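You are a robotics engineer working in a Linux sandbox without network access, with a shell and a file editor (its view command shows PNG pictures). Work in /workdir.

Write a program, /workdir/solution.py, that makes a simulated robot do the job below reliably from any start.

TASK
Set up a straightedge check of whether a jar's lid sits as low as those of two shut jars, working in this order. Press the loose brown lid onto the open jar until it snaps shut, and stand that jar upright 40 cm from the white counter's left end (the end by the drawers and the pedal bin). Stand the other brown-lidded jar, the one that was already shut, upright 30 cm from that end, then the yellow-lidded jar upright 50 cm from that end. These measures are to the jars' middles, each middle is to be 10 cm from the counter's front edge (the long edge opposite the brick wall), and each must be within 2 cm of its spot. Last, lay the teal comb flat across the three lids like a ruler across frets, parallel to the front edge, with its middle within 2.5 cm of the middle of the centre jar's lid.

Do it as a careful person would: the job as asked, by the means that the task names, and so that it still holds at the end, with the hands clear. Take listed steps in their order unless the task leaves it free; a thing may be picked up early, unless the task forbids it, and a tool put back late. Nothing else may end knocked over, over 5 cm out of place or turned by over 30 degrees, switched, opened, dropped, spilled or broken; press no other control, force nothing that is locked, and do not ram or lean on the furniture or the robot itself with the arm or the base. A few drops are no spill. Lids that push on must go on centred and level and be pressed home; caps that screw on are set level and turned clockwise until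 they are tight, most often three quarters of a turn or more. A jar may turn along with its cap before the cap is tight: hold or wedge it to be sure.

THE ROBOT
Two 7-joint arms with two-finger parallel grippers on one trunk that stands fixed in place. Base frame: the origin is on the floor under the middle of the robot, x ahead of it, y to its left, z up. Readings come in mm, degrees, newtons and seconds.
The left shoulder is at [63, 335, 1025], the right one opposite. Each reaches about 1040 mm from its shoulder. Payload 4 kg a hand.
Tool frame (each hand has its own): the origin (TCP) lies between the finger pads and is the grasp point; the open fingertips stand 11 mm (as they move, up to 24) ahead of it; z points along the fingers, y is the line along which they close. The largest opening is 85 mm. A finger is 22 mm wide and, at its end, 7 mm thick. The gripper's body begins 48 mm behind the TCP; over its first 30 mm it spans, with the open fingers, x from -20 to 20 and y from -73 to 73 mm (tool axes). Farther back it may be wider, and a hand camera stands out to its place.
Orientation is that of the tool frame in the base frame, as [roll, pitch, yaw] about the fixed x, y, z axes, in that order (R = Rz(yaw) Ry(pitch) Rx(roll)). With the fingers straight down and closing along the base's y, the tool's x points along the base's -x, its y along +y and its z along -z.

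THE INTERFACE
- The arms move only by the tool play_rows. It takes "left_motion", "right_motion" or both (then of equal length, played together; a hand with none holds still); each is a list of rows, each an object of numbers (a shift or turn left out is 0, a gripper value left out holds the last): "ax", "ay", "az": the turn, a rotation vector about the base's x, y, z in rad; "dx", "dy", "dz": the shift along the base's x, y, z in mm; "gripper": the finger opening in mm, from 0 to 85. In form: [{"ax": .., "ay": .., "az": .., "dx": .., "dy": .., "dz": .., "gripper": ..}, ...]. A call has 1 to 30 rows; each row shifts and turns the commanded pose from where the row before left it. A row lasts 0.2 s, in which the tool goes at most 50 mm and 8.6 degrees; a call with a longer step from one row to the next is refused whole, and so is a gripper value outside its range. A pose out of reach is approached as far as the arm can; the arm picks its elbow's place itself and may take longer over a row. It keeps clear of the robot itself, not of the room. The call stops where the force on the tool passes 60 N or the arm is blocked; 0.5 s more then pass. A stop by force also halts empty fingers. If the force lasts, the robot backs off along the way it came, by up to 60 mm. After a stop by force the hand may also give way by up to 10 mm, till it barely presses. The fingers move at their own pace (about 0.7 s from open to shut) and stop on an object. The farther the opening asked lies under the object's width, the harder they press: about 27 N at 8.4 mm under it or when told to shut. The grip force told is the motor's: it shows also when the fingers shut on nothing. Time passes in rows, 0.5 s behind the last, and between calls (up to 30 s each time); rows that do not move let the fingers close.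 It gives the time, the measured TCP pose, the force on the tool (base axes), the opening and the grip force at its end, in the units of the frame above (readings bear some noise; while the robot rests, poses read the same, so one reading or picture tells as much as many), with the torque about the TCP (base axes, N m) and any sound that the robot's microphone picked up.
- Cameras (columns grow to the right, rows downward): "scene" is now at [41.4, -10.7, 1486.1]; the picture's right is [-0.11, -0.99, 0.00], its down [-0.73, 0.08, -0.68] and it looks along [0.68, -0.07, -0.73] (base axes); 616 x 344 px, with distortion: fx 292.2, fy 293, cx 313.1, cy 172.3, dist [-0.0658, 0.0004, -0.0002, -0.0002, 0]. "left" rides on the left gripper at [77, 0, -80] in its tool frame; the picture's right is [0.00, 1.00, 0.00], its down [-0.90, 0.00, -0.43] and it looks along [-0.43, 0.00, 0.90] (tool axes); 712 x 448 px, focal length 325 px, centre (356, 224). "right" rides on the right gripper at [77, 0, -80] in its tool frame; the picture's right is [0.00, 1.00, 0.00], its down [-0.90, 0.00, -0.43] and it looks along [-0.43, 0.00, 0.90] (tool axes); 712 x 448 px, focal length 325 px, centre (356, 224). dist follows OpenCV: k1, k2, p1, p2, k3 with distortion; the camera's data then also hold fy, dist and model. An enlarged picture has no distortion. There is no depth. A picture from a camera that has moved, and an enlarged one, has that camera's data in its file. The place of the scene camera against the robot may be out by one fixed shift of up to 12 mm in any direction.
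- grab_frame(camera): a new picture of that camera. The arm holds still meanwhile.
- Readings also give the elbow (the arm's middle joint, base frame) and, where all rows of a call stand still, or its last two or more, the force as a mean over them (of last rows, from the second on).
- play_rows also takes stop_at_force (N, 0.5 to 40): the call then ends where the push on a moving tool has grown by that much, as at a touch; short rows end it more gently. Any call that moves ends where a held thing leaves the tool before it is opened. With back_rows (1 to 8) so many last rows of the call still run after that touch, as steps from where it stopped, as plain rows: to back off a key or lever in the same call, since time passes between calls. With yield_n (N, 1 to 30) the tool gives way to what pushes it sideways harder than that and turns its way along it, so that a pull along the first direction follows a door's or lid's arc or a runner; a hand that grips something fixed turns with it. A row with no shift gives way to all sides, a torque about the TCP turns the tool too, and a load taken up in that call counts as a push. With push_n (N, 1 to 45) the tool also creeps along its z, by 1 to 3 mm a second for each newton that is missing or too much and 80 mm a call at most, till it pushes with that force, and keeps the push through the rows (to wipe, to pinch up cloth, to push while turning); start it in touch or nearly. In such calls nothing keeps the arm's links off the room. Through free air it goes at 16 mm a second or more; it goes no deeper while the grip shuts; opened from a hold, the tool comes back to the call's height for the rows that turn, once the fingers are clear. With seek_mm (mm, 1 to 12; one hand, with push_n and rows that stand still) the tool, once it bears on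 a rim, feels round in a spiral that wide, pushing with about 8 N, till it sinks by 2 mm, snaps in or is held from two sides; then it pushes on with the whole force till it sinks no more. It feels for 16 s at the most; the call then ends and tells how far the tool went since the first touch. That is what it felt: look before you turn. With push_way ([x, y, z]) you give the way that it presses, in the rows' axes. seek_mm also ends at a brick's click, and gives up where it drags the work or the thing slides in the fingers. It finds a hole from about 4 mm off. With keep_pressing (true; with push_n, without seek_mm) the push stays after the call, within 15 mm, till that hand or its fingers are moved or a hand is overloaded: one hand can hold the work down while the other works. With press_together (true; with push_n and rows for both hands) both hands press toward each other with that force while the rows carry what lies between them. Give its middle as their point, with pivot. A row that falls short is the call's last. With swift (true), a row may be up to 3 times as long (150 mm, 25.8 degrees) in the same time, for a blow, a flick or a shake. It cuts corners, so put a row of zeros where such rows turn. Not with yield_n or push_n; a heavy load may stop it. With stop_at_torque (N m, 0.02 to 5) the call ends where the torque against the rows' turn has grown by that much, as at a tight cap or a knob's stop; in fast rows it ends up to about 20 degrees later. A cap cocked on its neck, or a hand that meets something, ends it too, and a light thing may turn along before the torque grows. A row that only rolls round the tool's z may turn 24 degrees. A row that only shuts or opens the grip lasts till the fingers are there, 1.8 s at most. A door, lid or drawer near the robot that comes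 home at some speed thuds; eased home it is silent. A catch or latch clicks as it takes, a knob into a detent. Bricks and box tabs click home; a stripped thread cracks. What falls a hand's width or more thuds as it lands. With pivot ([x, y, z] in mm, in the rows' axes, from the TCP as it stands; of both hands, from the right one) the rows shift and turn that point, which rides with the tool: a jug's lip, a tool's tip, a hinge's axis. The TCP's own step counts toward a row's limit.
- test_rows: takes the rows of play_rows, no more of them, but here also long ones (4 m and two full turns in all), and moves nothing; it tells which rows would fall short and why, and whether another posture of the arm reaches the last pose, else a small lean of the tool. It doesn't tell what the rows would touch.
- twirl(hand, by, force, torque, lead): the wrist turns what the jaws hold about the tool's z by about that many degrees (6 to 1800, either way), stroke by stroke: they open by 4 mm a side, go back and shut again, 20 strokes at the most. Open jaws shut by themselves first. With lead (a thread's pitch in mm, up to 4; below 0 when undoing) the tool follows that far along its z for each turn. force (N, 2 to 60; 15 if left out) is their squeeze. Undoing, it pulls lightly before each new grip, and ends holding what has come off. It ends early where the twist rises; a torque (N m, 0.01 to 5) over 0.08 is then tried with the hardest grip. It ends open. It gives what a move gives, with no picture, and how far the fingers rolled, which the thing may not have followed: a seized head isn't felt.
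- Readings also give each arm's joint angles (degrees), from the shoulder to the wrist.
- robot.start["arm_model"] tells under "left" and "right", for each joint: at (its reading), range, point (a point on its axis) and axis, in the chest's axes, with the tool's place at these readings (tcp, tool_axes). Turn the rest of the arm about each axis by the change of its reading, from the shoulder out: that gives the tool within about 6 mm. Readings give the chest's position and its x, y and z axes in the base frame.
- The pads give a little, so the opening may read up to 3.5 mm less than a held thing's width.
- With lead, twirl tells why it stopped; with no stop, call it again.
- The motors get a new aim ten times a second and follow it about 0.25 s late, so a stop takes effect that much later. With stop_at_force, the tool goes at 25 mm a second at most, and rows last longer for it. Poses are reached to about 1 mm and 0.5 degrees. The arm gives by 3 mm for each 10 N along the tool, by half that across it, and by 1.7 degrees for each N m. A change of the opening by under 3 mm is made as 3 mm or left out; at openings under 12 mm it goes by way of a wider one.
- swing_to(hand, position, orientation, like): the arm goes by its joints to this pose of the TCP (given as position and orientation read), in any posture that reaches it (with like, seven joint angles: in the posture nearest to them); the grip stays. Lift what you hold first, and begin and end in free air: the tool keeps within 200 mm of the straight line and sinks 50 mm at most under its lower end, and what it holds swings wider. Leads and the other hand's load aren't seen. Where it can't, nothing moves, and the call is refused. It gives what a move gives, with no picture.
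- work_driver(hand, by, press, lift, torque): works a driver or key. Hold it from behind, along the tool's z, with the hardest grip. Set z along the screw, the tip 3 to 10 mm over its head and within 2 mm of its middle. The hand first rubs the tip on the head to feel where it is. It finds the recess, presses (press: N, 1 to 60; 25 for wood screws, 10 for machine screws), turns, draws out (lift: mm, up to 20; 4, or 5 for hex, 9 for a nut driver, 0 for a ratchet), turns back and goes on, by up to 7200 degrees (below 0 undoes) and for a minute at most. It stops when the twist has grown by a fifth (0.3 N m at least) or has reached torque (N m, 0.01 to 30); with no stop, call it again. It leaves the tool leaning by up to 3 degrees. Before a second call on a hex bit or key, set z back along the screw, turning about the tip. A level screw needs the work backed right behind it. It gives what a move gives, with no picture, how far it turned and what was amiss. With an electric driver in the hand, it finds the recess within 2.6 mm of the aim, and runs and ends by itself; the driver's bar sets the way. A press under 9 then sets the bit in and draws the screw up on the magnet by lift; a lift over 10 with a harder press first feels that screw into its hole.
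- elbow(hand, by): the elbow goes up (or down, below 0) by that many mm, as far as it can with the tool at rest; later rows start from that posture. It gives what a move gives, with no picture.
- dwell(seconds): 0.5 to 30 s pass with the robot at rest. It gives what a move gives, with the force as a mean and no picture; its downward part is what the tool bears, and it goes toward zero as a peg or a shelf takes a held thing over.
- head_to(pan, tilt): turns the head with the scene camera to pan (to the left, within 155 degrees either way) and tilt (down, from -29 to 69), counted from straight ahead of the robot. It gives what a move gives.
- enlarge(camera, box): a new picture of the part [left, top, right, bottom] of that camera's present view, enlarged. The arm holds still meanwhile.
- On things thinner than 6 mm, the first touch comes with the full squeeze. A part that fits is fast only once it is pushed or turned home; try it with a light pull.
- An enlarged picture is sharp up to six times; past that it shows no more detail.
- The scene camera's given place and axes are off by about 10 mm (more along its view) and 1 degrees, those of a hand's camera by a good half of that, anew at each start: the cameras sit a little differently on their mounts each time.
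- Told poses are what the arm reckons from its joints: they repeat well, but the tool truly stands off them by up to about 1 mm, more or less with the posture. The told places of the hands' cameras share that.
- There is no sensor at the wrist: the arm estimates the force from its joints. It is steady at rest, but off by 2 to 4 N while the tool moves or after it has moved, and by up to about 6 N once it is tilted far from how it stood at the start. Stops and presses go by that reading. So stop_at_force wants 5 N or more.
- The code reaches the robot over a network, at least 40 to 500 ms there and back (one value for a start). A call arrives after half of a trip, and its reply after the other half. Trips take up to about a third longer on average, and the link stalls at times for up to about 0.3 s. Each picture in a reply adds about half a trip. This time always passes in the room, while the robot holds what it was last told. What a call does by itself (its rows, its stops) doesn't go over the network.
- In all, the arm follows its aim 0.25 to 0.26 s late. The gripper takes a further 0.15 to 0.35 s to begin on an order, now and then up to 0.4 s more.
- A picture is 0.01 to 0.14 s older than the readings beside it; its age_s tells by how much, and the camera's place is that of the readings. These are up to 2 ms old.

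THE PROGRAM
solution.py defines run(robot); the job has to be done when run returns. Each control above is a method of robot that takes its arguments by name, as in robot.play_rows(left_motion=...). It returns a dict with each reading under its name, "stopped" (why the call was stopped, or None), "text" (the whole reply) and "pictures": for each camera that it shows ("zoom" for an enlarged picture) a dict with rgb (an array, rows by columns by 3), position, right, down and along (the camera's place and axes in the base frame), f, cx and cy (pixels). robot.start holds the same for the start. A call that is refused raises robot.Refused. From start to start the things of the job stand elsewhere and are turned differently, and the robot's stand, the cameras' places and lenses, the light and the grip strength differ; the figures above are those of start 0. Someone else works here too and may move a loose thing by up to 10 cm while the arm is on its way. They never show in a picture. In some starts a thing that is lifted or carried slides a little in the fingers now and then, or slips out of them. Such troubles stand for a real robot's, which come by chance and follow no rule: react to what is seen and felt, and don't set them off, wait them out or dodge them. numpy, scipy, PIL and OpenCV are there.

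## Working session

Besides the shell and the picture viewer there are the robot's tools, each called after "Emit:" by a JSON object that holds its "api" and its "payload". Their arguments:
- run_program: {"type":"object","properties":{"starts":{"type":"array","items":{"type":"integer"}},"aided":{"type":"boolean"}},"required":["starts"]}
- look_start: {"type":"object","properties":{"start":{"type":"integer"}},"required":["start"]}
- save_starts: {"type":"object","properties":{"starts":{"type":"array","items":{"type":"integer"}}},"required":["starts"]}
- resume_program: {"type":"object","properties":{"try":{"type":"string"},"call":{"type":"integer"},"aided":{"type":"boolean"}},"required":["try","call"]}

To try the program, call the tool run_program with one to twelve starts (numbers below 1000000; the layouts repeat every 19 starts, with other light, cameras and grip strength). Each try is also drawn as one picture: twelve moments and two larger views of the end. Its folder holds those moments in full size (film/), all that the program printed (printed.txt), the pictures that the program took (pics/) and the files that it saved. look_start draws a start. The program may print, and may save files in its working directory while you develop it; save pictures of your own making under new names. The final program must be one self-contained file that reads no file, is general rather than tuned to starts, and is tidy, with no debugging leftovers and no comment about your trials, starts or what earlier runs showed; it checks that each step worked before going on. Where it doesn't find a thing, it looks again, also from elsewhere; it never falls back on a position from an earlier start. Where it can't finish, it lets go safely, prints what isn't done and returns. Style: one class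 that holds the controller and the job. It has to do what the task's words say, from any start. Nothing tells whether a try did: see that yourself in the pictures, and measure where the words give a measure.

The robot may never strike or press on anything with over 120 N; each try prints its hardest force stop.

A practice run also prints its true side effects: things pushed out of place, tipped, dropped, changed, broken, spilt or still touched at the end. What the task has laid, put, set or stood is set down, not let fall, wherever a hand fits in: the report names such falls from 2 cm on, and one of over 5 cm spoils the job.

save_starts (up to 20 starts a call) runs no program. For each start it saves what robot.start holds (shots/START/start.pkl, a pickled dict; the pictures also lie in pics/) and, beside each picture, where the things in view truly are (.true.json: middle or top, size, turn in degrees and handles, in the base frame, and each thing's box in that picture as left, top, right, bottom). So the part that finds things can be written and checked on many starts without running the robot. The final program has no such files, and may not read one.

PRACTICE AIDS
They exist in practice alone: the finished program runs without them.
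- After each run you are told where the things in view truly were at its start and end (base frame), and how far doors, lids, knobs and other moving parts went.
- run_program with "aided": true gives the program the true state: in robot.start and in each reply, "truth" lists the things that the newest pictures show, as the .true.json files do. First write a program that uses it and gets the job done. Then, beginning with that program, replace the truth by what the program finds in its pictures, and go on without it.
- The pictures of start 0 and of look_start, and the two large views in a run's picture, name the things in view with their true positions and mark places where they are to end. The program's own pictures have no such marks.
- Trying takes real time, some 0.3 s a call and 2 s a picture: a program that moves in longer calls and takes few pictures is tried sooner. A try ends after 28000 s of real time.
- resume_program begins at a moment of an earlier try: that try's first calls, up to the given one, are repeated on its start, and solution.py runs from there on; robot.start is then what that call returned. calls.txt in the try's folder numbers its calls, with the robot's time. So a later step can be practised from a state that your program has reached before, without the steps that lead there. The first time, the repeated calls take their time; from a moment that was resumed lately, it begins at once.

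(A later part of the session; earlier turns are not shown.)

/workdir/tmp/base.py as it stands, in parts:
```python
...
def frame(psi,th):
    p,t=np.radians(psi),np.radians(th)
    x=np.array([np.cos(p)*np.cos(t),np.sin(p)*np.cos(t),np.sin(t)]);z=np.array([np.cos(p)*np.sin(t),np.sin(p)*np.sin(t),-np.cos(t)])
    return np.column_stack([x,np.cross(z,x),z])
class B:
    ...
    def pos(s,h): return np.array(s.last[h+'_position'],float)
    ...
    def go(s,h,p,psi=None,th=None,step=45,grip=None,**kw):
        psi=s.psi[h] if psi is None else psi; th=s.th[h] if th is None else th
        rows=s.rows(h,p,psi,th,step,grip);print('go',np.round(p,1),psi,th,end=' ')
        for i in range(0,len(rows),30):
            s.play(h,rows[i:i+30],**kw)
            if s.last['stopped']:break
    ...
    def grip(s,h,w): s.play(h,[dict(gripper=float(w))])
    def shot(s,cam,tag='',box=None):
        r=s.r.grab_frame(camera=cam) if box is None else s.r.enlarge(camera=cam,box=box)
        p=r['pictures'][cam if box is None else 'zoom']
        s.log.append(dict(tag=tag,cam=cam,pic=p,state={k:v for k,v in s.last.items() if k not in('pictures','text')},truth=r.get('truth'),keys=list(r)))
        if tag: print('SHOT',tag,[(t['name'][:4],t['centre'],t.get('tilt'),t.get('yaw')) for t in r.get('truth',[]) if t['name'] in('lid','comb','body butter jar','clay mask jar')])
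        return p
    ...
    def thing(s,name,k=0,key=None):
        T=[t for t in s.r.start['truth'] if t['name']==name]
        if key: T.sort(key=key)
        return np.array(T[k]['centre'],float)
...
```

View /workdir/tmp/m.png

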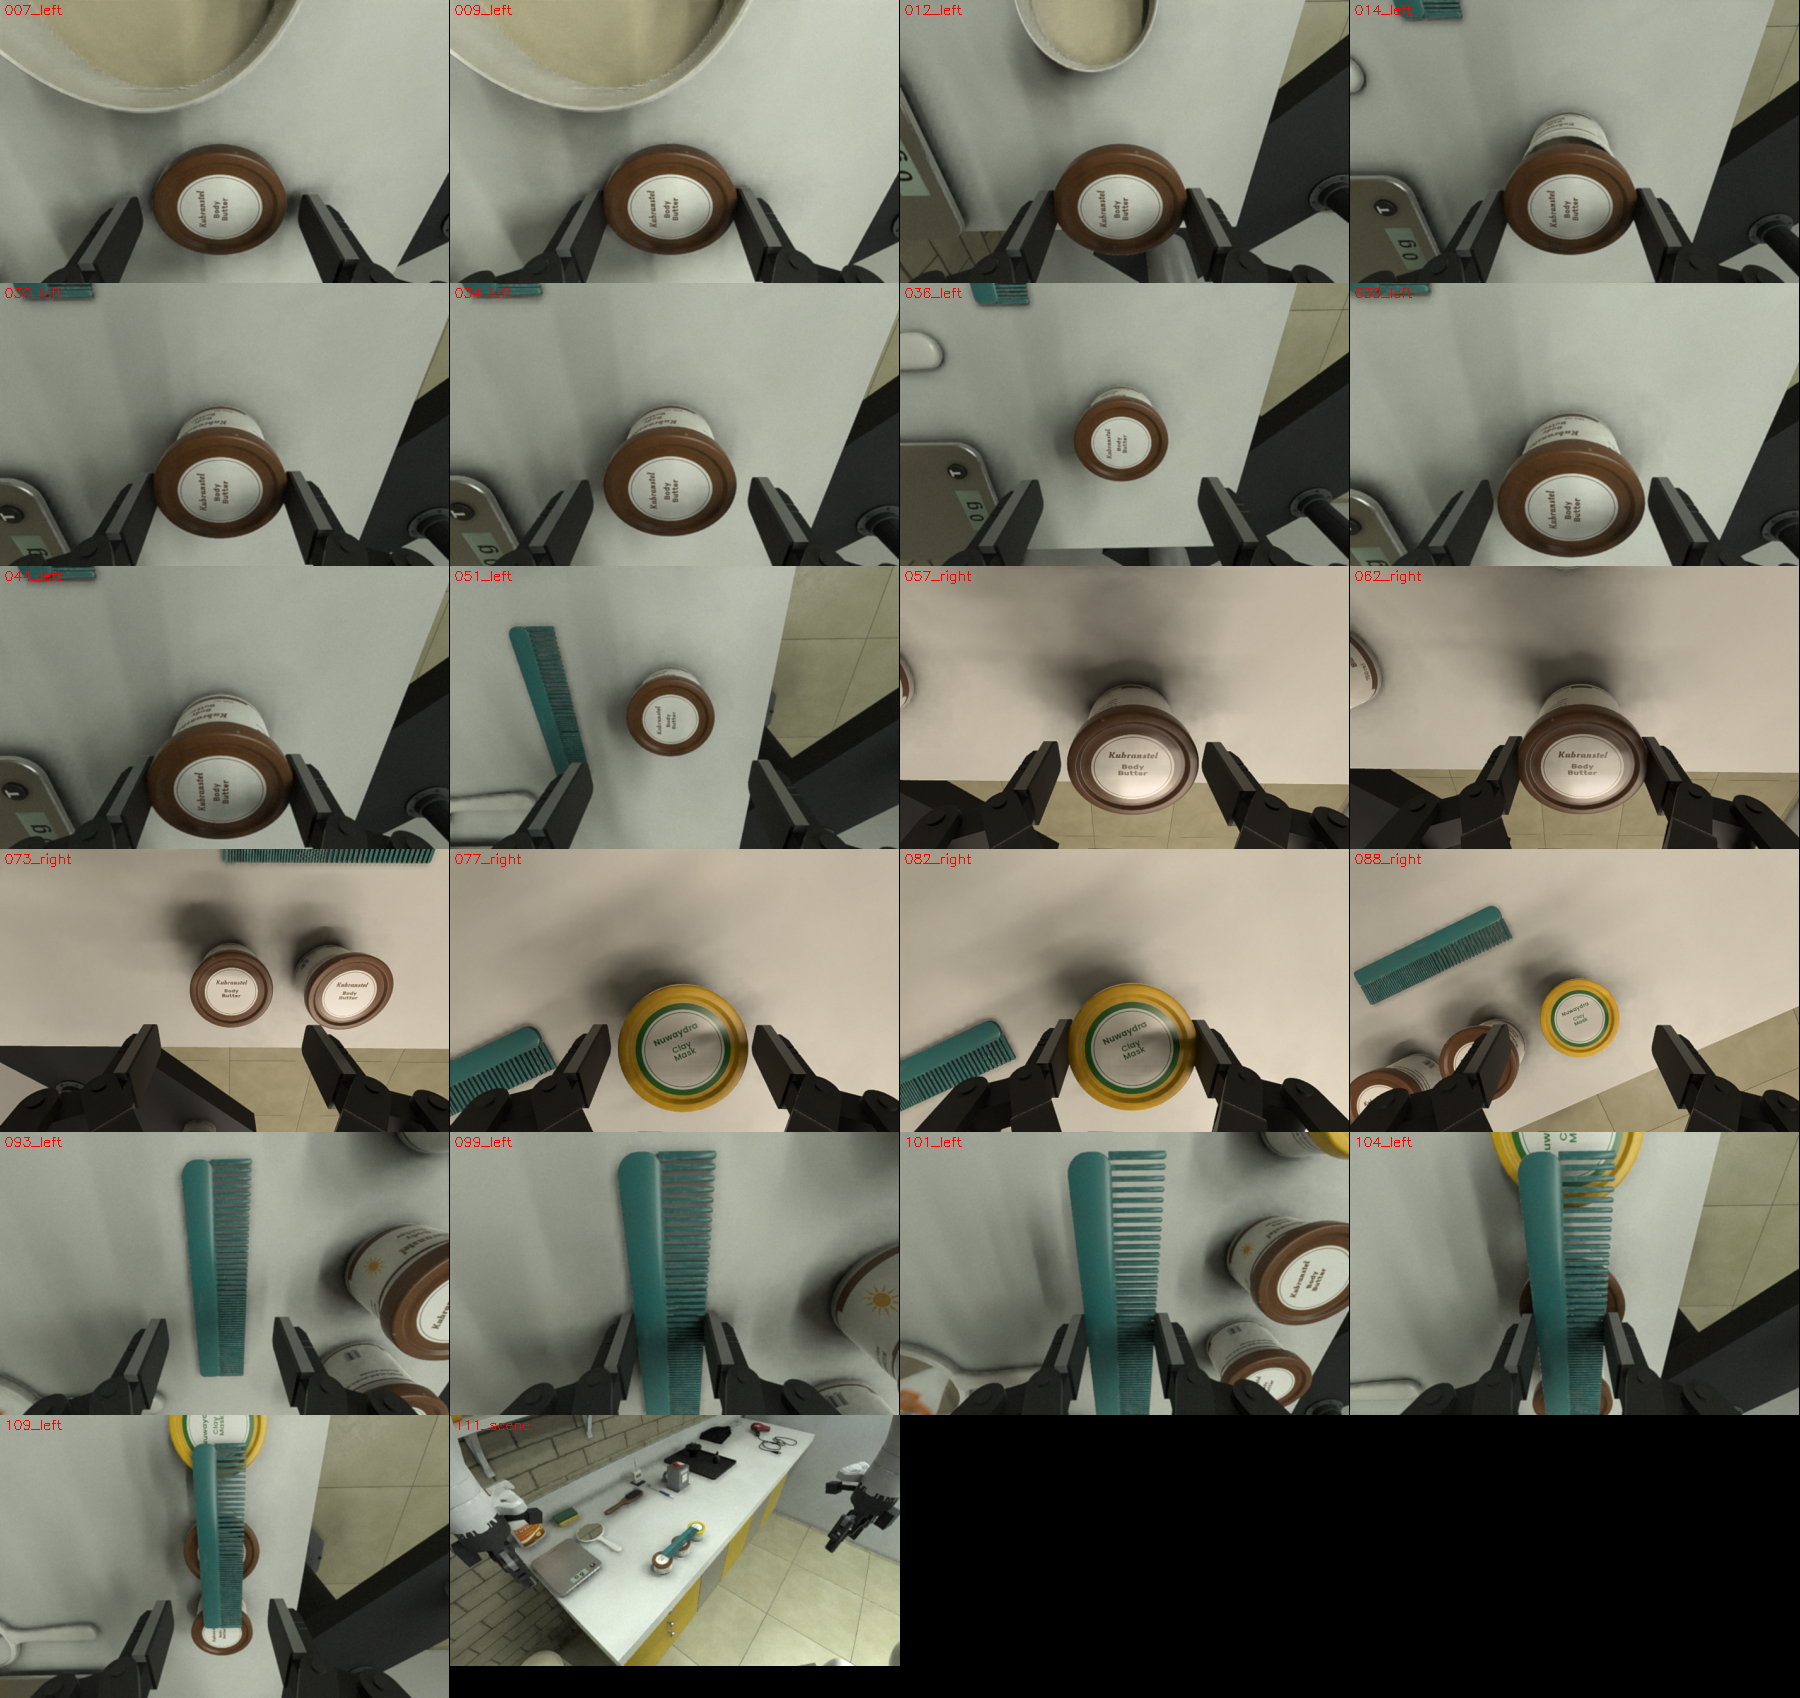

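```bash
cd /workdir; cat tmp/base.py > solution.py; cat >> solution.py <<'E'
SH={'left':np.array([63,335,1025.]),'right':np.array([63,-335,1025.])}
def lean(h,psi,pts):
    for th in range(0,60,2):
        if all(np.linalg.norm(np.array(p)-309.5*frame(psi,th)[:,2]-SH[h])<712 for p in pts): return th
    return 60
class C(B):
    known=None
    def show(s,h,dt=0):
        B.show(s,h,dt)
        T=[t for t in s.last['truth'] if t['name'] in('lid','comb','body butter jar','clay mask jar','hand mirror','kitchen scale')]
        cur=[(t['name'][:4],*t['centre'],t['tilt'],t['yaw']) for t in T]
        if s.known is not None:
            ch=[c for c in cur if c not in s.known]
            if ch: print('   CH',ch)
        s.known=cur
    def now(s,name,near):
        T=[t for t in s.last['truth'] if t['name']==name]
        return np.array(min(T,key=lambda t:np.linalg.norm(np.array(t['centre'])-near))['centre'],float)
def run(robot):
    b=C(robot);L='left';Rr='right'
    b.go(Rr,[300,-460,1150],20,0)
    b.go(L,[280,460,1150],-20,0)
    b.last={**b.last,**robot.grab_frame(camera='scene')};robot.start['truth']=b.last['truth']
    lid=b.thing('lid',0,lambda t:t['centre'][2]);jar=b.thing('body butter jar',0,lambda t:t['centre'][0])
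    br=b.thing('body butter jar',1,lambda t:t['centre'][0]);ye=b.thing('clay mask jar');comb=b.thing('comb')
    c=np.array([t for t in robot.start['truth'] if 'top' in t][0]['top'][:2]);u=np.array([1,-1])/2**.5;v=np.array([1,1])/2**.5
    sd=lambda s,d:c+(s-410)*u+(d-130)*v
    def pick(h,name,a,psi,z,hover,w0,w,extra=[]):
        for k in range(4):
            a=b.now(name,a);th=lean(h,psi,[[*a[:2],hover]]+extra)
            b.go(h,[*a[:2],hover],psi,th,grip=w0)
            if np.linalg.norm(b.now(name,a)-a)>3: continue
            b.go(h,[*a[:2],z+11*np.sin(np.radians(th))-23*(1-np.cos(np.radians(th)))],step=10,stop_at_force=8)
            if np.linalg.norm(b.now(name,a)-a)>3: b.go(h,[*a[:2],hover]);continue
            b.grip(h,w);return a
    def held(h):
        ok=b.last[h+'_grasp_force']>8 and not b.last['stopped']
        if not ok:
            print('LOST');b.last=robot.dwell(seconds=1);b.show(h);b.shot(h)
        return ok
    for k in range(3):
        lid=pick(L,'lid',lid,-45,917.5,1000,85,60);b.go(L,[*lid[:2],980],step=20)
        if not held(L): continue
        jar=b.now('body butter jar',jar);b.go(L,[*jar[:2],980],step=20)
        if not held(L): continue
        jar=b.now('body butter jar',jar);l=b.now('lid',b.pos(L));p=b.cp[L]+jar-l
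        b.go(L,[*p[:2],980]);b.go(L,[*p[:2],948],step=4);b.go(L,[*p[:2],961]);b.grip(L,85);break
    def carry(h,name,a,path,psi):
        for k in range(3):
            a=pick(h,name,a,psi,950,1020,85,60,[[*path[-1],1020]]);z=b.cp[h][2]
            b.go(h,[*a[:2],z+15],step=10)
            for q in path:
                if not held(h): break
                b.go(h,[*q,z+15],step=25)
            if not held(h): b.grip(h,85);b.go(h,[*b.pos(h)[:2],1020]);a=b.pos(h);continue
            b.go(h,[*q,944],step=2,stop_at_force=6);b.grip(h,85);b.go(h,[*q,1020]);return
    carry(L,'body butter jar',jar,[sd(400,100)],-45)
    b.go(L,[280,460,1150],-20,0)
    carry(Rr,'body butter jar',br,[sd(480,140),sd(440,185),sd(360,185),sd(300,130),sd(300,100)],30)
    carry(Rr,'clay mask jar',ye,[sd(500,100)],20)
    b.go(Rr,[300,-460,1150],20,0)
    q=sd(400,100)
    for k in range(3):
        comb=b.now('comb',comb);yaw=[t for t in b.last['truth'] if t['name']=='comb'][0]['yaw'];yaw=(yaw+135)%180-135
        comb=pick(L,'comb',comb,yaw,923.7,1020,60,30,[[*q,1020]]);b.go(L,[*comb[:2],985],step=15)
        if not held(L): continue
        b.go(L,[*q,985],-45,step=20)
        if not held(L): continue
        b.go(L,[*q,970],step=1,stop_at_force=6);b.grip(L,55);b.go(L,[*q,1030],step=20);break
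    b.go(L,[280,460,1150],-20,0)
E
python3 - <<'E'
s=open('/workdir/solution.py').read()
s=s.replace("    b.go(L,[280,460,1150],-20,0)\n","    b.go(L,[280,460,1150],-20,0)\n")
s+="    print(' '*3000)\n"
open('/workdir/solution.py','w').write(s)
E
```

```text
(no output)
```

Emit:
{"api": "run_program", "payload": {"starts": [1,2,3,4,5,6], "aided": true}}

```text
start 1: the program ran to its end; ended at 116 s after 57 calls; force stops 0; side effects: none; picture: runs/004_start1/film.png
truly, at the start (base frame, mm): body butter jar middle [438.0, 85.0, 925.0], turned -45.0 degrees; counter front strip top [594.0, -56.0, 900.0], turned -45.0 degrees; body butter jar middle [665.0, -226.0, 925.0], turned -45.0 degrees; clay mask jar middle [750.0, -127.0, 925.0], turned -45.0 degrees; comb middle [642.0, 12.0, 902.0], turned -45.0 degrees; lid middle [368.0, 156.0, 905.0], turned -45.0 degrees; kitchen scale tare button middle [526.0, 243.0, 919.0], slid to -0.0 (shut 0.0, open 2.0); kitchen scale middle [548.0, 343.0, 909.0], turned -45.0 degrees; lid middle [665.0, -226.0, 948.0], turned -45.0 degrees; hand mirror middle [672.0, 241.0, 906.0], turned 48.0 degrees; lid middle [750.0, -127.0, 948.0], turned -45.0 degrees; spray bottle trigger middle [673.0, 541.0, 1125.0], turned to -0.0 degrees (shut 0.0, open 20.0)
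truly, at the end (base frame, mm): body butter jar middle [566.0, -70.0, 925.0], turned -45.0 degrees; counter front strip top [594.0, -56.0, 900.0], turned -45.0 degrees; body butter jar middle [496.0, -1.0, 925.0], turned -45.0 degrees; clay mask jar middle [636.0, -140.0, 925.0], turned -45.0 degrees; comb middle [566.0, -71.0, 955.0], turned -45.0 degrees; lid middle [566.0, -70.0, 948.0], turned -45.0 degrees; kitchen scale middle [548.0, 343.0, 909.0], turned -45.0 degrees; kitchen scale tare button middle [526.0, 243.0, 919.0], slid to -0.0 (shut 0.0, open 2.0); spray bottle trigger middle [673.0, 541.0, 1125.0], turned to -0.0 degrees (shut 0.0, open 20.0)
truly, parts that move: kitchen scale tare button slides from 0 (shut) to 2 (open) mm: -0 at the start, -0 to -0 on the way, -0 at the end; spray bottle trigger turns from 0 (shut) to 20 (open) degrees: -0 at the start, -0 to -0 on the way, -0 at the end; second drawer slides from 0 (shut) to 485 (open) mm: 0 at the start, 0 to 0 on the way, 0 at the end; outlet switch turns from -12 (shut) to 12 (open) degrees: -12 at the start, -12 to -12 on the way, -12 at the end

start 2: the program ran to its end; ended at 109 s after 51 calls; force stops 0; side effects: none; picture: runs/004_start2/film.png
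truly, at the start (base frame, mm): body butter jar middle [438.0, 85.0, 925.0], turned -45.0 degrees; counter front strip top [594.0, -56.0, 900.0], turned -45.0 degrees; body butter jar middle [665.0, -226.0, 925.0], turned -45.0 degrees; clay mask jar middle [750.0, -127.0, 925.0], turned -45.0 degrees; comb middle [659.0, 26.0, 902.0], turned -45.0 degrees; lid middle [368.0, 156.0, 905.0], turned -45.0 degrees; kitchen scale tare button middle [526.0, 243.0, 919.0], slid to -0.0 (shut 0.0, open 2.0); lid middle [665.0, -226.0, 948.0], turned -45.0 degrees; kitchen scale middle [548.0, 343.0, 909.0], turned -45.0 degrees; hand mirror middle [672.0, 241.0, 906.0], turned 48.0 degrees; lid middle [750.0, -127.0, 948.0], turned -45.0 degrees
truly, at the end (base frame, mm): body butter jar middle [566.0, -70.0, 925.0], turned -45.0 degrees; counter front strip top [594.0, -56.0, 900.0], turned -45.0 degrees; body butter jar middle [495.0, 1.0, 925.0], turned -45.0 degrees; clay mask jar middle [636.0, -141.0, 925.0], turned -45.0 degrees; comb middle [566.0, -70.0, 955.0], turned -45.0 degrees; lid middle [566.0, -70.0, 948.0], turned -45.0 degrees; kitchen scale middle [548.0, 343.0, 909.0], turned -45.0 degrees; kitchen scale tare button middle [526.0, 243.0, 919.0], slid to -0.0 (shut 0.0, open 2.0); spray bottle trigger middle [673.0, 541.0, 1125.0], turned to -0.0 degrees (shut 0.0, open 20.0)
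truly, parts that move: kitchen scale tare button slides from 0 (shut) to 2 (open) mm: -0 at the start, -0 to -0 on the way, -0 at the end; spray bottle trigger turns from 0 (shut) to 20 (open) degrees: -0 at the start, -0 to -0 on the way, -0 at the end; second drawer slides from 0 (shut) to 485 (open) mm: 0 at the start, 0 to 0 on the way, 0 at the end; outlet switch turns from -12 (shut) to 12 (open) degrees: -12 at the start, -12 to -12 on the way, -12 at the end

start 3: the program ran to its end; ended at 103 s after 51 calls; force stops 0; side effects: none; picture: runs/004_start3/film.png
truly, at the start (base frame, mm): body butter jar middle [476.0, 66.0, 925.0], turned 123.0 degrees; counter front strip top [629.0, -92.0, 900.0], turned -45.0 degrees; body butter jar middle [700.0, -261.0, 925.0], turned -45.0 degrees; clay mask jar middle [785.0, -162.0, 925.0], turned -45.0 degrees; comb middle [672.0, -7.0, 902.0], turned -45.0 degrees; lid middle [403.0, 120.0, 905.0], turned -45.0 degrees; kitchen scale tare button middle [561.0, 208.0, 919.0], slid to -0.0 (shut 0.0, open 2.0); lid middle [700.0, -261.0, 948.0], turned -45.0 degrees; kitchen scale middle [583.0, 308.0, 909.0], turned -45.0 degrees; lid middle [785.0, -162.0, 948.0], turned -45.0 degrees
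truly, at the end (base frame, mm): body butter jar middle [601.0, -106.0, 925.0], turned 123.0 degrees; body butter jar middle [531.0, -35.0, 925.0], turned -45.0 degrees; clay mask jar middle [673.0, -177.0, 925.0], turned -45.0 degrees; comb middle [600.0, -107.0, 955.0], turned -45.0 degrees; lid middle [601.0, -106.0, 948.0], turned -45.0 degrees; kitchen scale middle [583.0, 308.0, 909.0], turned -45.0 degrees; spray bottle trigger middle [709.0, 506.0, 1125.0], turned to -0.0 degrees (shut 0.0, open 20.0); kitchen scale tare button middle [561.0, 208.0, 919.0], slid to -0.0 (shut 0.0, open 2.0)
truly, parts that move: kitchen scale tare button slides from 0 (shut) to 2 (open) mm: -0 at the start, -0 to -0 on the way, -0 at the end; spray bottle trigger turns from 0 (shut) to 20 (open) degrees: -0 at the start, -0 to -0 on the way, -0 at the end; second drawer slides from 0 (shut) to 485 (open) mm: 0 at the start, 0 to 0 on the way, 0 at the end; outlet switch turns from -12 (shut) to 12 (open) degrees: -12 at the start, -12 to -12 on the way, -12 at the end

start 4: the program ran to its end; ended at 106 s after 51 calls; force stops 0; side effects: none; picture: runs/004_start4/film.png
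truly, at the start (base frame, mm): body butter jar middle [474.0, 120.0, 925.0], turned -45.0 degrees; counter front strip top [629.0, -21.0, 900.0], turned -45.0 degrees; body butter jar middle [700.0, -191.0, 925.0], turned -45.0 degrees; clay mask jar middle [785.0, -92.0, 925.0], turned -45.0 degrees; comb middle [665.0, 75.0, 902.0], turned -45.0 degrees; lid middle [403.0, 191.0, 905.0], turned -45.0 degrees; lid middle [700.0, -191.0, 948.0], turned -45.0 degrees; kitchen scale tare button middle [561.0, 279.0, 919.0], slid to -0.0 (shut 0.0, open 2.0); lid middle [785.0, -92.0, 948.0], turned -45.0 degrees; kitchen scale middle [583.0, 379.0, 909.0], turned -45.0 degrees
truly, at the end (base frame, mm): body butter jar middle [600.0, -35.0, 925.0], turned -45.0 degrees; body butter jar middle [531.0, 36.0, 925.0], turned -45.0 degrees; clay mask jar middle [672.0, -105.0, 925.0], turned -45.0 degrees; comb middle [599.0, -35.0, 955.0], turned -45.0 degrees; lid middle [600.0, -35.0, 948.0], turned -45.0 degrees; kitchen scale middle [583.0, 379.0, 909.0], turned -45.0 degrees; kitchen scale tare button middle [561.0, 279.0, 919.0], slid to -0.0 (shut 0.0, open 2.0); spray bottle trigger middle [709.0, 576.0, 1125.0], turned to -0.0 degrees (shut 0.0, open 20.0)
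truly, parts that move: kitchen scale tare button slides from 0 (shut) to 2 (open) mm: -0 at the start, -0 to -0 on the way, -0 at the end; spray bottle trigger turns from 0 (shut) to 20 (open) degrees: -0 at the start, -0 to -0 on the way, -0 at the end; second drawer slides from 0 (shut) to 485 (open) mm: 0 at the start, 0 to 0 on the way, 0 at the end; outlet switch turns from -12 (shut) to 12 (open) degrees: -12 at the start, -12 to -12 on the way, -12 at the end

start 5: the program ran to its end; ended at 136 s after 61 calls; force stops 0; side effects: none; picture: runs/004_start5/film.png
truly, at the start (base frame, mm): body butter jar middle [403.0, 120.0, 925.0], turned -45.0 degrees; counter front strip top [559.0, -21.0, 900.0], turned -45.0 degrees; body butter jar middle [629.0, -191.0, 925.0], turned -45.0 degrees; clay mask jar middle [714.0, -92.0, 925.0], turned -45.0 degrees; comb middle [616.0, 52.0, 902.0], turned -45.0 degrees; lid middle [332.0, 191.0, 905.0], turned -45.0 degrees; kitchen scale tare button middle [491.0, 279.0, 919.0], slid to -0.0 (shut 0.0, open 2.0); kitchen scale middle [513.0, 378.0, 909.0], turned -45.0 degrees; lid middle [629.0, -191.0, 948.0], turned -45.0 degrees; hand mirror middle [637.0, 276.0, 906.0], turned 48.0 degrees; spray bottle trigger middle [638.0, 576.0, 1125.0], turned to -0.0 degrees (shut 0.0, open 20.0); lid middle [714.0, -92.0, 948.0], turned -45.0 degrees
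truly, at the end (base frame, mm): body butter jar middle [530.0, -34.0, 925.0], turned -45.0 degrees; counter front strip top [559.0, -21.0, 900.0], turned -45.0 degrees; body butter jar middle [461.0, 36.0, 925.0], turned -45.0 degrees; clay mask jar middle [602.0, -107.0, 925.0], turned -45.0 degrees; comb middle [613.0, 50.0, 902.0], turned -46.0 degrees; lid middle [530.0, -34.0, 948.0], turned -45.0 degrees; kitchen scale middle [513.0, 378.0, 909.0], turned -45.0 degrees; kitchen scale tare button middle [491.0, 279.0, 919.0], slid to -0.0 (shut 0.0, open 2.0); spray bottle trigger middle [638.0, 576.0, 1125.0], turned to -0.0 degrees (shut 0.0, open 20.0); spray bottle middle [668.0, 555.0, 1035.0], turned -35.0 degrees
truly, parts that move: kitchen scale tare button slides from 0 (shut) to 2 (open) mm: -0 at the start, -0 to -0 on the way, -0 at the end; spray bottle trigger turns from 0 (shut) to 20 (open) degrees: -0 at the start, -0 to -0 on the way, -0 at the end; second drawer slides from 0 (shut) to 485 (open) mm: 0 at the start, 0 to 0 on the way, 0 at the end; outlet switch turns from -12 (shut) to 12 (open) degrees: -12 at the start, -12 to -12 on the way, -12 at the end

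start 6: the program ran to its end; ended at 123 s after 61 calls; force stops 0; side effects: none; picture: runs/004_start6/film.png
truly, at the start (base frame, mm): body butter jar middle [443.0, 103.0, 925.0], turned 132.0 degrees; counter front strip top [594.0, -56.0, 900.0], turned -45.0 degrees; body butter jar middle [665.0, -226.0, 925.0], turned -45.0 degrees; clay mask jar middle [750.0, -127.0, 925.0], turned -45.0 degrees; comb middle [640.0, 46.0, 902.0], turned -45.0 degrees; lid middle [368.0, 156.0, 905.0], turned -45.0 degrees; kitchen scale tare button middle [526.0, 243.0, 919.0], slid to -0.0 (shut 0.0, open 2.0); kitchen scale middle [548.0, 343.0, 909.0], turned -45.0 degrees; lid middle [665.0, -226.0, 948.0], turned -45.0 degrees
truly, at the end (base frame, mm): body butter jar middle [566.0, -70.0, 925.0], turned 132.0 degrees; counter front strip top [594.0, -56.0, 900.0], turned -45.0 degrees; body butter jar middle [495.0, 2.0, 925.0], turned -45.0 degrees; clay mask jar middle [637.0, -141.0, 925.0], turned -45.0 degrees; comb middle [640.0, 48.0, 902.0], turned -45.0 degrees; lid middle [566.0, -70.0, 948.0], turned -45.0 degrees; kitchen scale middle [548.0, 343.0, 909.0], turned -45.0 degrees; kitchen scale tare button middle [526.0, 243.0, 919.0], slid to -0.0 (shut 0.0, open 2.0)
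truly, parts that move: kitchen scale tare button slides from 0 (shut) to 2 (open) mm: -0 at the start, -0 to -0 on the way, -0 at the end; second drawer slides from 0 (shut) to 485 (open) mm: 0 at the start, 0 to 0 on the way, 0 at the end; outlet switch turns from -12 (shut) to 12 (open) degrees: -12 at the start, -12 to -12 on the way, -12 at the end
```

```bash
cd /workdir; for i in 1 2 3 4 5 6; do echo "== $i: $(grep -c LOST runs/004_start$i/printed.txt) lost"; done; f(){ sed -E "s/ T=\[[^]]*\]//; s/ o=\[[^]]*\]//; s/ F=\[[^]]*\]//; s/\.0//g; s/ p=\[[^]]*\]//" | cut -c1-200; }; echo; grep -B5 -A3 LOST runs/004_start1/printed.txt | f; echo ==5; grep -B5 -A3 LOST runs/004_start5/printed.txt | f | head -40; echo ==6;  grep -B6 -A3 LOST runs/004_start6/printed.txt | f | head -12
```

```text
== 1: 1 lost
== 2: 0 lost
== 3: 0 lost
== 4: 0 lost
== 5: 3 lost
== 6: 3 lost

   CH [('lid', 496, -1, 948, 0, -45), ('lid', 636, -140, 948, 0, -45), ('hand', 672, 241, 906, 0, 48)]
go [642.   12.  924.4] -45 4 t=91.8 left w=60.4 g=0 stop= []
t=93.6 left w=30.4 g=0.1 stop=stopped in row 1 (left hand): the held thing left the tool; the comman []
   CH [('comb', 648, 16, 902, 0, -45)]
go [642.  12. 985.] -45 4 t=94.9 left w=30.4 g=0 stop= []
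LOST
t=96.5 left w=30.4 g=0.1 stop= []
go [ 648.   16. 1020.] -45 6 t=97.8 left w=60.4 g=0.2 stop= []
go [648.   16.  924.7] -45 6 t=102.2 left w=60.4 g=0 stop= []
==5
   CH [('lid', 461, 36, 948, 0, -45), ('lid', 602, -107, 948, 0, -45), ('hand', 637, 276, 906, 0, 48)]
go [616.   52.  923.7] -45 0 t=102.6 left w=60.3 g=0.1 stop= []
t=104.2 left w=30.4 g=0.1 stop= []
go [616.  52. 985.] -45 0 t=106 left w=30.4 g=0 stop= []
   CH [('comb', 615, 52, 902, 0, -45)]
LOST
t=107.9 left w=30.4 g=0 stop= []
go [ 615.   52. 1020.] -45 0 t=109.9 left w=60.3 g=0 stop= []
go [615.   52.  923.7] -45 0 t=114.5 left w=60.3 g=0.2 stop= []
t=116.1 left w=30.4 g=0 stop= []
   CH [('comb', 615, 51, 902, 0, -45)]
go [615.  52. 985.] -45 0 t=117.9 left w=30.4 g=0 stop= []
LOST
t=119.7 left w=30.4 g=0 stop= []
go [ 615.   51. 1020.] -45 0 t=121.7 left w=60.3 g=0.1 stop= []
go [615.   51.  923.7] -45 0 t=126.3 left w=60.3 g=0.1 stop= []
t=128.3 left w=29.9 g=0 stop= []
   CH [('comb', 613, 50, 902, 0, -46)]
go [615.  51. 985.] -45 0 t=130.1 left w=29.9 g=0.1 stop= []
LOST
t=131.9 left w=29.9 g=0 stop= []
go [ 280  460 1150] -20 0 t=135.9 left w=29.9 g=0.1 stop= []
                                                                                                                                                                                                        
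==6
go [ 640.   46. 1020.] -45 2 t=87.7 left w=60.3 g=0 stop= []
   CH [('lid', 495, 2, 948, 0, -45), ('lid', 637, -141, 948, 0, -45), ('hand', 672, 241, 906, 0, 48)]
go [640.   46.  924.1] -45 2 t=92.9 left w=60.3 g=0.1 stop= []
t=94.1 left w=30.4 g=0 stop= []
   CH [('comb', 641, 47, 902, 0, -45)]
go [640.  46. 985.] -45 2 t=95.9 left w=30.4 g=0.1 stop= []
LOST
t=97.5 left w=30.4 g=0.1 stop= []
go [ 641.   47. 1020.] -45 2 t=99 left w=60.3 g=0 stop= []
go [641.   47.  924.1] -45 2 t=103.4 left w=60.3 g=0.1 stop= []
t=104.8 left w=30.4 g=0.1 stop= []
   CH [('comb', 642, 48, 902, 0, -45)]
```

```bash
cd /workdir; python3 - <<'E'
s=open('/workdir/solution.py').read()
s=s.replace("            b.grip(h,w);return a\n","""            if name=='comb':
                b.go(h,[*a[:2],912],step=1,stop_at_force=6);b.go(h,b.cp[h]+[0,0,1.2])
            b.grip(h,w);return a
""").replace("yaw,923.7,1020,60,30","yaw,925,1020,53,30")
open('/workdir/solution.py','w').write(s)
E
```

```text
(no output)
```

Emit:
{"api": "run_program", "payload": {"starts": [7,8,9,10,11,13,16,17], "aided": true}}

```text
start 7: the program ran to its end; ended at 117 s after 53 calls; force stops 0; side effects: none; picture: runs/005_start7/film.png
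truly, at the start (base frame, mm): body butter jar middle [457.0, 77.0, 925.0], turned 75.0 degrees; counter front strip top [594.0, -56.0, 900.0], turned -45.0 degrees; body butter jar middle [665.0, -226.0, 925.0], turned -45.0 degrees; clay mask jar middle [750.0, -127.0, 925.0], turned -45.0 degrees; comb middle [636.0, 29.0, 902.0], turned -45.0 degrees; lid middle [368.0, 156.0, 905.0], turned -45.0 degrees; lid middle [665.0, -226.0, 948.0], turned -45.0 degrees; kitchen scale tare button middle [526.0, 243.0, 919.0], slid to -0.0 (shut 0.0, open 2.0); kitchen scale middle [548.0, 343.0, 909.0], turned -45.0 degrees; lid middle [750.0, -127.0, 948.0], turned -45.0 degrees
truly, at the end (base frame, mm): body butter jar middle [565.0, -71.0, 925.0], turned 75.0 degrees; body butter jar middle [495.0, 2.0, 925.0], turned -45.0 degrees; clay mask jar middle [637.0, -141.0, 925.0], turned -45.0 degrees; comb middle [567.0, -72.0, 955.0], turned -45.0 degrees; lid middle [565.0, -71.0, 948.0], turned -45.0 degrees; kitchen scale middle [548.0, 343.0, 909.0], turned -45.0 degrees; kitchen scale tare button middle [526.0, 243.0, 919.0], slid to -0.0 (shut 0.0, open 2.0)
truly, parts that move: kitchen scale tare button slides from 0 (shut) to 2 (open) mm: -0 at the start, -0 to -0 on the way, -0 at the end; second drawer slides from 0 (shut) to 485 (open) mm: 0 at the start, 0 to 0 on the way, 0 at the end; outlet switch turns from -12 (shut) to 12 (open) degrees: -12 at the start, -12 to -12 on the way, -12 at the end

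start 8: the program ran to its end; ended at 114 s after 53 calls; force stops 0; side effects: none; picture: runs/005_start8/film.png
truly, at the start (base frame, mm): body butter jar middle [474.0, 50.0, 925.0], turned -45.0 degrees; counter front strip top [629.0, -92.0, 900.0], turned -45.0 degrees; body butter jar middle [700.0, -261.0, 925.0], turned -45.0 degrees; clay mask jar middle [785.0, -162.0, 925.0], turned -45.0 degrees; comb middle [666.0, 12.0, 902.0], turned -45.0 degrees; lid middle [403.0, 120.0, 905.0], turned -45.0 degrees; kitchen scale tare button middle [561.0, 208.0, 919.0], slid to -0.0 (shut 0.0, open 2.0); kitchen scale middle [583.0, 308.0, 909.0], turned -45.0 degrees; hand mirror middle [707.0, 206.0, 906.0], turned 48.0 degrees; top drawer middle [675.0, 117.0, 750.0], slid to -0.0 (shut 0.0, open 485.0)
truly, at the end (base frame, mm): body butter jar middle [602.0, -107.0, 925.0], turned -45.0 degrees; body butter jar middle [531.0, -36.0, 925.0], turned -45.0 degrees; clay mask jar middle [671.0, -176.0, 925.0], turned -45.0 degrees; comb middle [601.0, -105.0, 955.0], turned -45.0 degrees; lid middle [602.0, -107.0, 948.0], turned -45.0 degrees; kitchen scale middle [583.0, 308.0, 909.0], turned -45.0 degrees; spray bottle trigger middle [709.0, 506.0, 1125.0], turned to -0.0 degrees (shut 0.0, open 20.0); kitchen scale tare button middle [561.0, 208.0, 919.0], slid to -0.0 (shut 0.0, open 2.0)
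truly, parts that move: kitchen scale tare button slides from 0 (shut) to 2 (open) mm: -0 at the start, -0 to -0 on the way, -0 at the end; top drawer slides from 0 (shut) to 485 (open) mm: -0 at the start, -0 to -0 on the way, -0 at the end; spray bottle trigger turns from 0 (shut) to 20 (open) degrees: -0 at the start, -0 to -0 on the way, -0 at the end; second drawer slides from 0 (shut) to 485 (open) mm: 0 at the start, 0 to 0 on the way, 0 at the end; outlet switch turns from -12 (shut) to 12 (open) degrees: -12 at the start, -12 to -12 on the way, -12 at the end

start 9: the program ran to its end; ended at 131 s after 53 calls; force stops 0; side effects: none; picture: runs/005_start9/film.png
truly, at the start (base frame, mm): body butter jar middle [474.0, 50.0, 925.0], turned -45.0 degrees; counter front strip top [629.0, -92.0, 900.0], turned -45.0 degrees; body butter jar middle [700.0, -261.0, 925.0], turned -45.0 degrees; clay mask jar middle [785.0, -162.0, 925.0], turned -45.0 degrees; comb middle [663.0, 13.0, 902.0], turned -45.0 degrees; lid middle [403.0, 120.0, 905.0], turned -45.0 degrees; kitchen scale tare button middle [561.0, 208.0, 919.0], slid to -0.0 (shut 0.0, open 2.0); kitchen scale middle [583.0, 308.0, 909.0], turned -45.0 degrees; hand mirror middle [707.0, 206.0, 906.0], turned 48.0 degrees
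truly, at the end (base frame, mm): body butter jar middle [601.0, -106.0, 925.0], turned -45.0 degrees; body butter jar middle [530.0, -34.0, 925.0], turned -45.0 degrees; clay mask jar middle [672.0, -178.0, 925.0], turned -45.0 degrees; comb middle [601.0, -106.0, 955.0], turned -45.0 degrees; lid middle [601.0, -106.0, 948.0], turned -45.0 degrees; kitchen scale middle [583.0, 308.0, 909.0], turned -45.0 degrees; spray bottle trigger middle [709.0, 506.0, 1125.0], turned to -0.0 degrees (shut 0.0, open 20.0); kitchen scale tare button middle [561.0, 208.0, 919.0], slid to -0.0 (shut 0.0, open 2.0)
truly, parts that move: kitchen scale tare button slides from 0 (shut) to 2 (open) mm: -0 at the start, -0 to -0 on the way, -0 at the end; spray bottle trigger turns from 0 (shut) to 20 (open) degrees: -0 at the start, -0 to -0 on the way, -0 at the end; second drawer slides from 0 (shut) to 485 (open) mm: 0 at the start, 0 to 0 on the way, 0 at the end; outlet switch turns from -12 (shut) to 12 (open) degrees: -12 at the start, -12 to -12 on the way, -12 at the end

start 10: the program ran to its end; ended at 111 s after 53 calls; force stops 0; side effects: none; picture: runs/005_start10/film.png
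truly, at the start (base frame, mm): body butter jar middle [465.0, 46.0, 925.0], turned -40.0 degrees; counter front strip top [629.0, -92.0, 900.0], turned -45.0 degrees; body butter jar middle [700.0, -261.0, 925.0], turned -45.0 degrees; clay mask jar middle [785.0, -162.0, 925.0], turned -45.0 degrees; comb middle [672.0, -7.0, 902.0], turned -45.0 degrees; lid middle [403.0, 120.0, 905.0], turned -45.0 degrees; kitchen scale tare button middle [561.0, 208.0, 919.0], slid to -0.0 (shut 0.0, open 2.0); kitchen scale middle [583.0, 308.0, 909.0], turned -45.0 degrees; lid middle [700.0, -261.0, 948.0], turned -45.0 degrees; hand mirror middle [707.0, 206.0, 906.0], turned 48.0 degrees; lid middle [785.0, -162.0, 948.0], turned -45.0 degrees
truly, at the end (base frame, mm): body butter jar middle [601.0, -107.0, 925.0], turned -40.0 degrees; counter front strip top [629.0, -92.0, 900.0], turned -45.0 degrees; body butter jar middle [530.0, -34.0, 925.0], turned -45.0 degrees; clay mask jar middle [672.0, -177.0, 925.0], turned -45.0 degrees; comb middle [600.0, -105.0, 955.0], turned -45.0 degrees; lid middle [601.0, -107.0, 948.0], turned -45.0 degrees; kitchen scale middle [583.0, 308.0, 909.0], turned -45.0 degrees; spray bottle trigger middle [709.0, 506.0, 1125.0], turned to -0.0 degrees (shut 0.0, open 20.0); kitchen scale tare button middle [561.0, 208.0, 919.0], slid to -0.0 (shut 0.0, open 2.0)
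truly, parts that move: kitchen scale tare button slides from 0 (shut) to 2 (open) mm: -0 at the start, -0 to -0 on the way, -0 at the end; spray bottle trigger turns from 0 (shut) to 20 (open) degrees: -0 at the start, -0 to -0 on the way, -0 at the end; second drawer slides from 0 (shut) to 485 (open) mm: 0 at the start, 0 to 0 on the way, 0 at the end; outlet switch turns from -12 (shut) to 12 (open) degrees: -12 at the start, -12 to -12 on the way, -12 at the end

start 11: the program ran to its end; ended at 123 s after 53 calls; force stops 0; side effects: none; picture: runs/005_start11/film.png
truly, at the start (base frame, mm): body butter jar middle [422.0, 55.0, 925.0], turned -97.0 degrees; counter front strip top [559.0, -92.0, 900.0], turned -45.0 degrees; body butter jar middle [629.0, -261.0, 925.0], turned -45.0 degrees; clay mask jar middle [714.0, -162.0, 925.0], turned -45.0 degrees; comb middle [620.0, -12.0, 902.0], turned -45.0 degrees; lid middle [332.0, 120.0, 905.0], turned -45.0 degrees; kitchen scale tare button middle [491.0, 208.0, 919.0], slid to -0.0 (shut 0.0, open 2.0); lid middle [629.0, -261.0, 948.0], turned -45.0 degrees; kitchen scale middle [513.0, 308.0, 909.0], turned -45.0 degrees; lid middle [714.0, -162.0, 948.0], turned -45.0 degrees; hand mirror middle [636.0, 205.0, 906.0], turned 48.0 degrees
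truly, at the end (base frame, mm): body butter jar middle [531.0, -107.0, 925.0], turned -97.0 degrees; body butter jar middle [459.0, -38.0, 925.0], turned -48.0 degrees; clay mask jar middle [602.0, -177.0, 925.0], turned -45.0 degrees; comb middle [531.0, -106.0, 955.0], turned -45.0 degrees; lid middle [531.0, -107.0, 948.0], turned -45.0 degrees; kitchen scale middle [513.0, 308.0, 909.0], turned -45.0 degrees; kitchen scale tare button middle [491.0, 208.0, 919.0], slid to -0.0 (shut 0.0, open 2.0); spray bottle middle [668.0, 485.0, 1035.0], turned -35.0 degrees
truly, parts that move: kitchen scale tare button slides from 0 (shut) to 2 (open) mm: -0 at the start, -0 to -0 on the way, -0 at the end; second drawer slides from 0 (shut) to 485 (open) mm: 0 at the start, 0 to 0 on the way, 0 at the end; outlet switch turns from -12 (shut) to 12 (open) degrees: -12 at the start, -12 to -12 on the way, -12 at the end

start 13: the program ran to its end; ended at 116 s after 56 calls; force stops 0; side effects: none; picture: runs/005_start13/film.png
truly, at the start (base frame, mm): body butter jar middle [531.0, 80.0, 925.0], turned 129.0 degrees; counter front strip top [665.0, -56.0, 900.0], turned -45.0 degrees; body butter jar middle [735.0, -226.0, 925.0], turned -45.0 degrees; clay mask jar middle [820.0, -127.0, 925.0], turned -45.0 degrees; comb middle [707.0, 29.0, 902.0], turned -45.0 degrees; lid middle [438.0, 156.0, 905.0], turned -45.0 degrees; kitchen scale tare button middle [597.0, 243.0, 919.0], slid to -0.0 (shut 0.0, open 2.0); kitchen scale middle [619.0, 343.0, 909.0], turned -45.0 degrees
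truly, at the end (base frame, mm): body butter jar middle [637.0, -70.0, 925.0], turned 129.0 degrees; counter front strip top [665.0, -56.0, 900.0], turned -45.0 degrees; body butter jar middle [567.0, 2.0, 925.0], turned -45.0 degrees; clay mask jar middle [708.0, -141.0, 925.0], turned -45.0 degrees; comb middle [636.0, -70.0, 955.0], turned -43.0 degrees; lid middle [637.0, -70.0, 948.0], turned -45.0 degrees; kitchen scale middle [619.0, 343.0, 909.0], turned -45.0 degrees; kitchen scale tare button middle [597.0, 243.0, 919.0], slid to -0.0 (shut 0.0, open 2.0)
truly, parts that move: kitchen scale tare button slides from 0 (shut) to 2 (open) mm: -0 at the start, -0 to -0 on the way, -0 at the end; top drawer slides from 0 (shut) to 485 (open) mm: -0 at the start, -0 to -0 on the way, -0 at the end; second drawer slides from 0 (shut) to 485 (open) mm: 0 at the start, 0 to 0 on the way, 0 at the end; outlet switch turns from -12 (shut) to 12 (open) degrees: -12 at the start, -12 to -12 on the way, -12 at the end

start 16: the program ran to its end; ended at 111 s after 53 calls; force stops 0; side effects: none; picture: runs/005_start16/film.png
truly, at the start (base frame, mm): body butter jar middle [424.0, 116.0, 925.0], turned 54.0 degrees; counter front strip top [559.0, -21.0, 900.0], turned -45.0 degrees; body butter jar middle [629.0, -191.0, 925.0], turned -45.0 degrees; clay mask jar middle [714.0, -92.0, 925.0], turned -45.0 degrees; comb middle [601.0, 50.0, 902.0], turned -45.0 degrees; lid middle [332.0, 191.0, 905.0], turned -45.0 degrees; kitchen scale tare button middle [491.0, 279.0, 919.0], slid to -0.0 (shut 0.0, open 2.0); lid middle [629.0, -191.0, 948.0], turned -45.0 degrees; kitchen scale middle [513.0, 379.0, 909.0], turned -45.0 degrees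; hand mirror middle [636.0, 276.0, 906.0], turned 48.0 degrees
truly, at the end (base frame, mm): body butter jar middle [530.0, -35.0, 925.0], turned 54.0 degrees; body butter jar middle [461.0, 36.0, 925.0], turned -45.0 degrees; clay mask jar middle [603.0, -105.0, 925.0], turned -45.0 degrees; comb middle [530.0, -36.0, 955.0], turned -45.0 degrees; lid middle [530.0, -35.0, 948.0], turned -45.0 degrees; kitchen scale middle [513.0, 379.0, 909.0], turned -45.0 degrees; kitchen scale tare button middle [491.0, 279.0, 919.0], slid to -0.0 (shut 0.0, open 2.0); spray bottle middle [668.0, 555.0, 1035.0], turned -35.0 degrees
truly, parts that move: kitchen scale tare button slides from 0 (shut) to 2 (open) mm: -0 at the start, -0 to -0 on the way, -0 at the end; second drawer slides from 0 (shut) to 485 (open) mm: 0 at the start, 0 to 0 on the way, 0 at the end; outlet switch turns from -12 (shut) to 12 (open) degrees: -12 at the start, -12 to -12 on the way, -12 at the end

start 17: the program ran to its end; ended at 111 s after 53 calls; force stops 0; side effects: none; picture: runs/005_start17/film.png
truly, at the start (base frame, mm): body butter jar middle [368.0, 85.0, 925.0], turned -45.0 degrees; counter front strip top [523.0, -56.0, 900.0], turned -45.0 degrees; body butter jar middle [594.0, -226.0, 925.0], turned -45.0 degrees; clay mask jar middle [679.0, -127.0, 925.0], turned -45.0 degrees; comb middle [547.0, 24.0, 902.0], turned -45.0 degrees; lid middle [297.0, 156.0, 905.0], turned -45.0 degrees; kitchen scale tare button middle [455.0, 243.0, 919.0], slid to -0.0 (shut 0.0, open 2.0); kitchen scale middle [477.0, 343.0, 909.0], turned -45.0 degrees; lid middle [594.0, -226.0, 948.0], turned -45.0 degrees; hand mirror middle [601.0, 241.0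, 906.0], turned 48.0 degrees; lid middle [679.0, -127.0, 948.0], turned -45.0 degrees; spray bottle trigger middle [603.0, 541.0, 1125.0], turned to -0.0 degrees (shut 0.0, open 20.0); spray bottle middle [633.0, 520.0, 1035.0], turned -35.0 degrees; sponge middle [746.0, 407.0, 916.0]
truly, at the end (base frame, mm): body butter jar middle [495.0, -69.0, 925.0], turned -45.0 degrees; counter front strip top [523.0, -56.0, 900.0], turned -45.0 degrees; body butter jar middle [425.0, 0.0, 925.0], turned -45.0 degrees; clay mask jar middle [566.0, -141.0, 925.0], turned -45.0 degrees; comb middle [498.0, -68.0, 955.0], turned -45.0 degrees; lid middle [495.0, -69.0, 948.0], turned -38.0 degrees; kitchen scale middle [477.0, 343.0, 909.0], turned -45.0 degrees; spray bottle trigger middle [603.0, 541.0, 1125.0], turned to -0.0 degrees (shut 0.0, open 20.0); kitchen scale tare button middle [455.0, 243.0, 919.0], slid to -0.0 (shut 0.0, open 2.0); spray bottle middle [633.0, 520.0, 1035.0], turned -35.0 degrees
truly, parts that move: kitchen scale tare button slides from 0 (shut) to 2 (open) mm: -0 at the start, -0 to -0 on the way, -0 at the end; spray bottle trigger turns from 0 (shut) to 20 (open) degrees: -0 at the start, -0 to -0 on the way, -0 at the end; outlet switch turns from -12 (shut) to 12 (open) degrees: -12 at the start, -12 to -12 on the way, -12 at the end
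```

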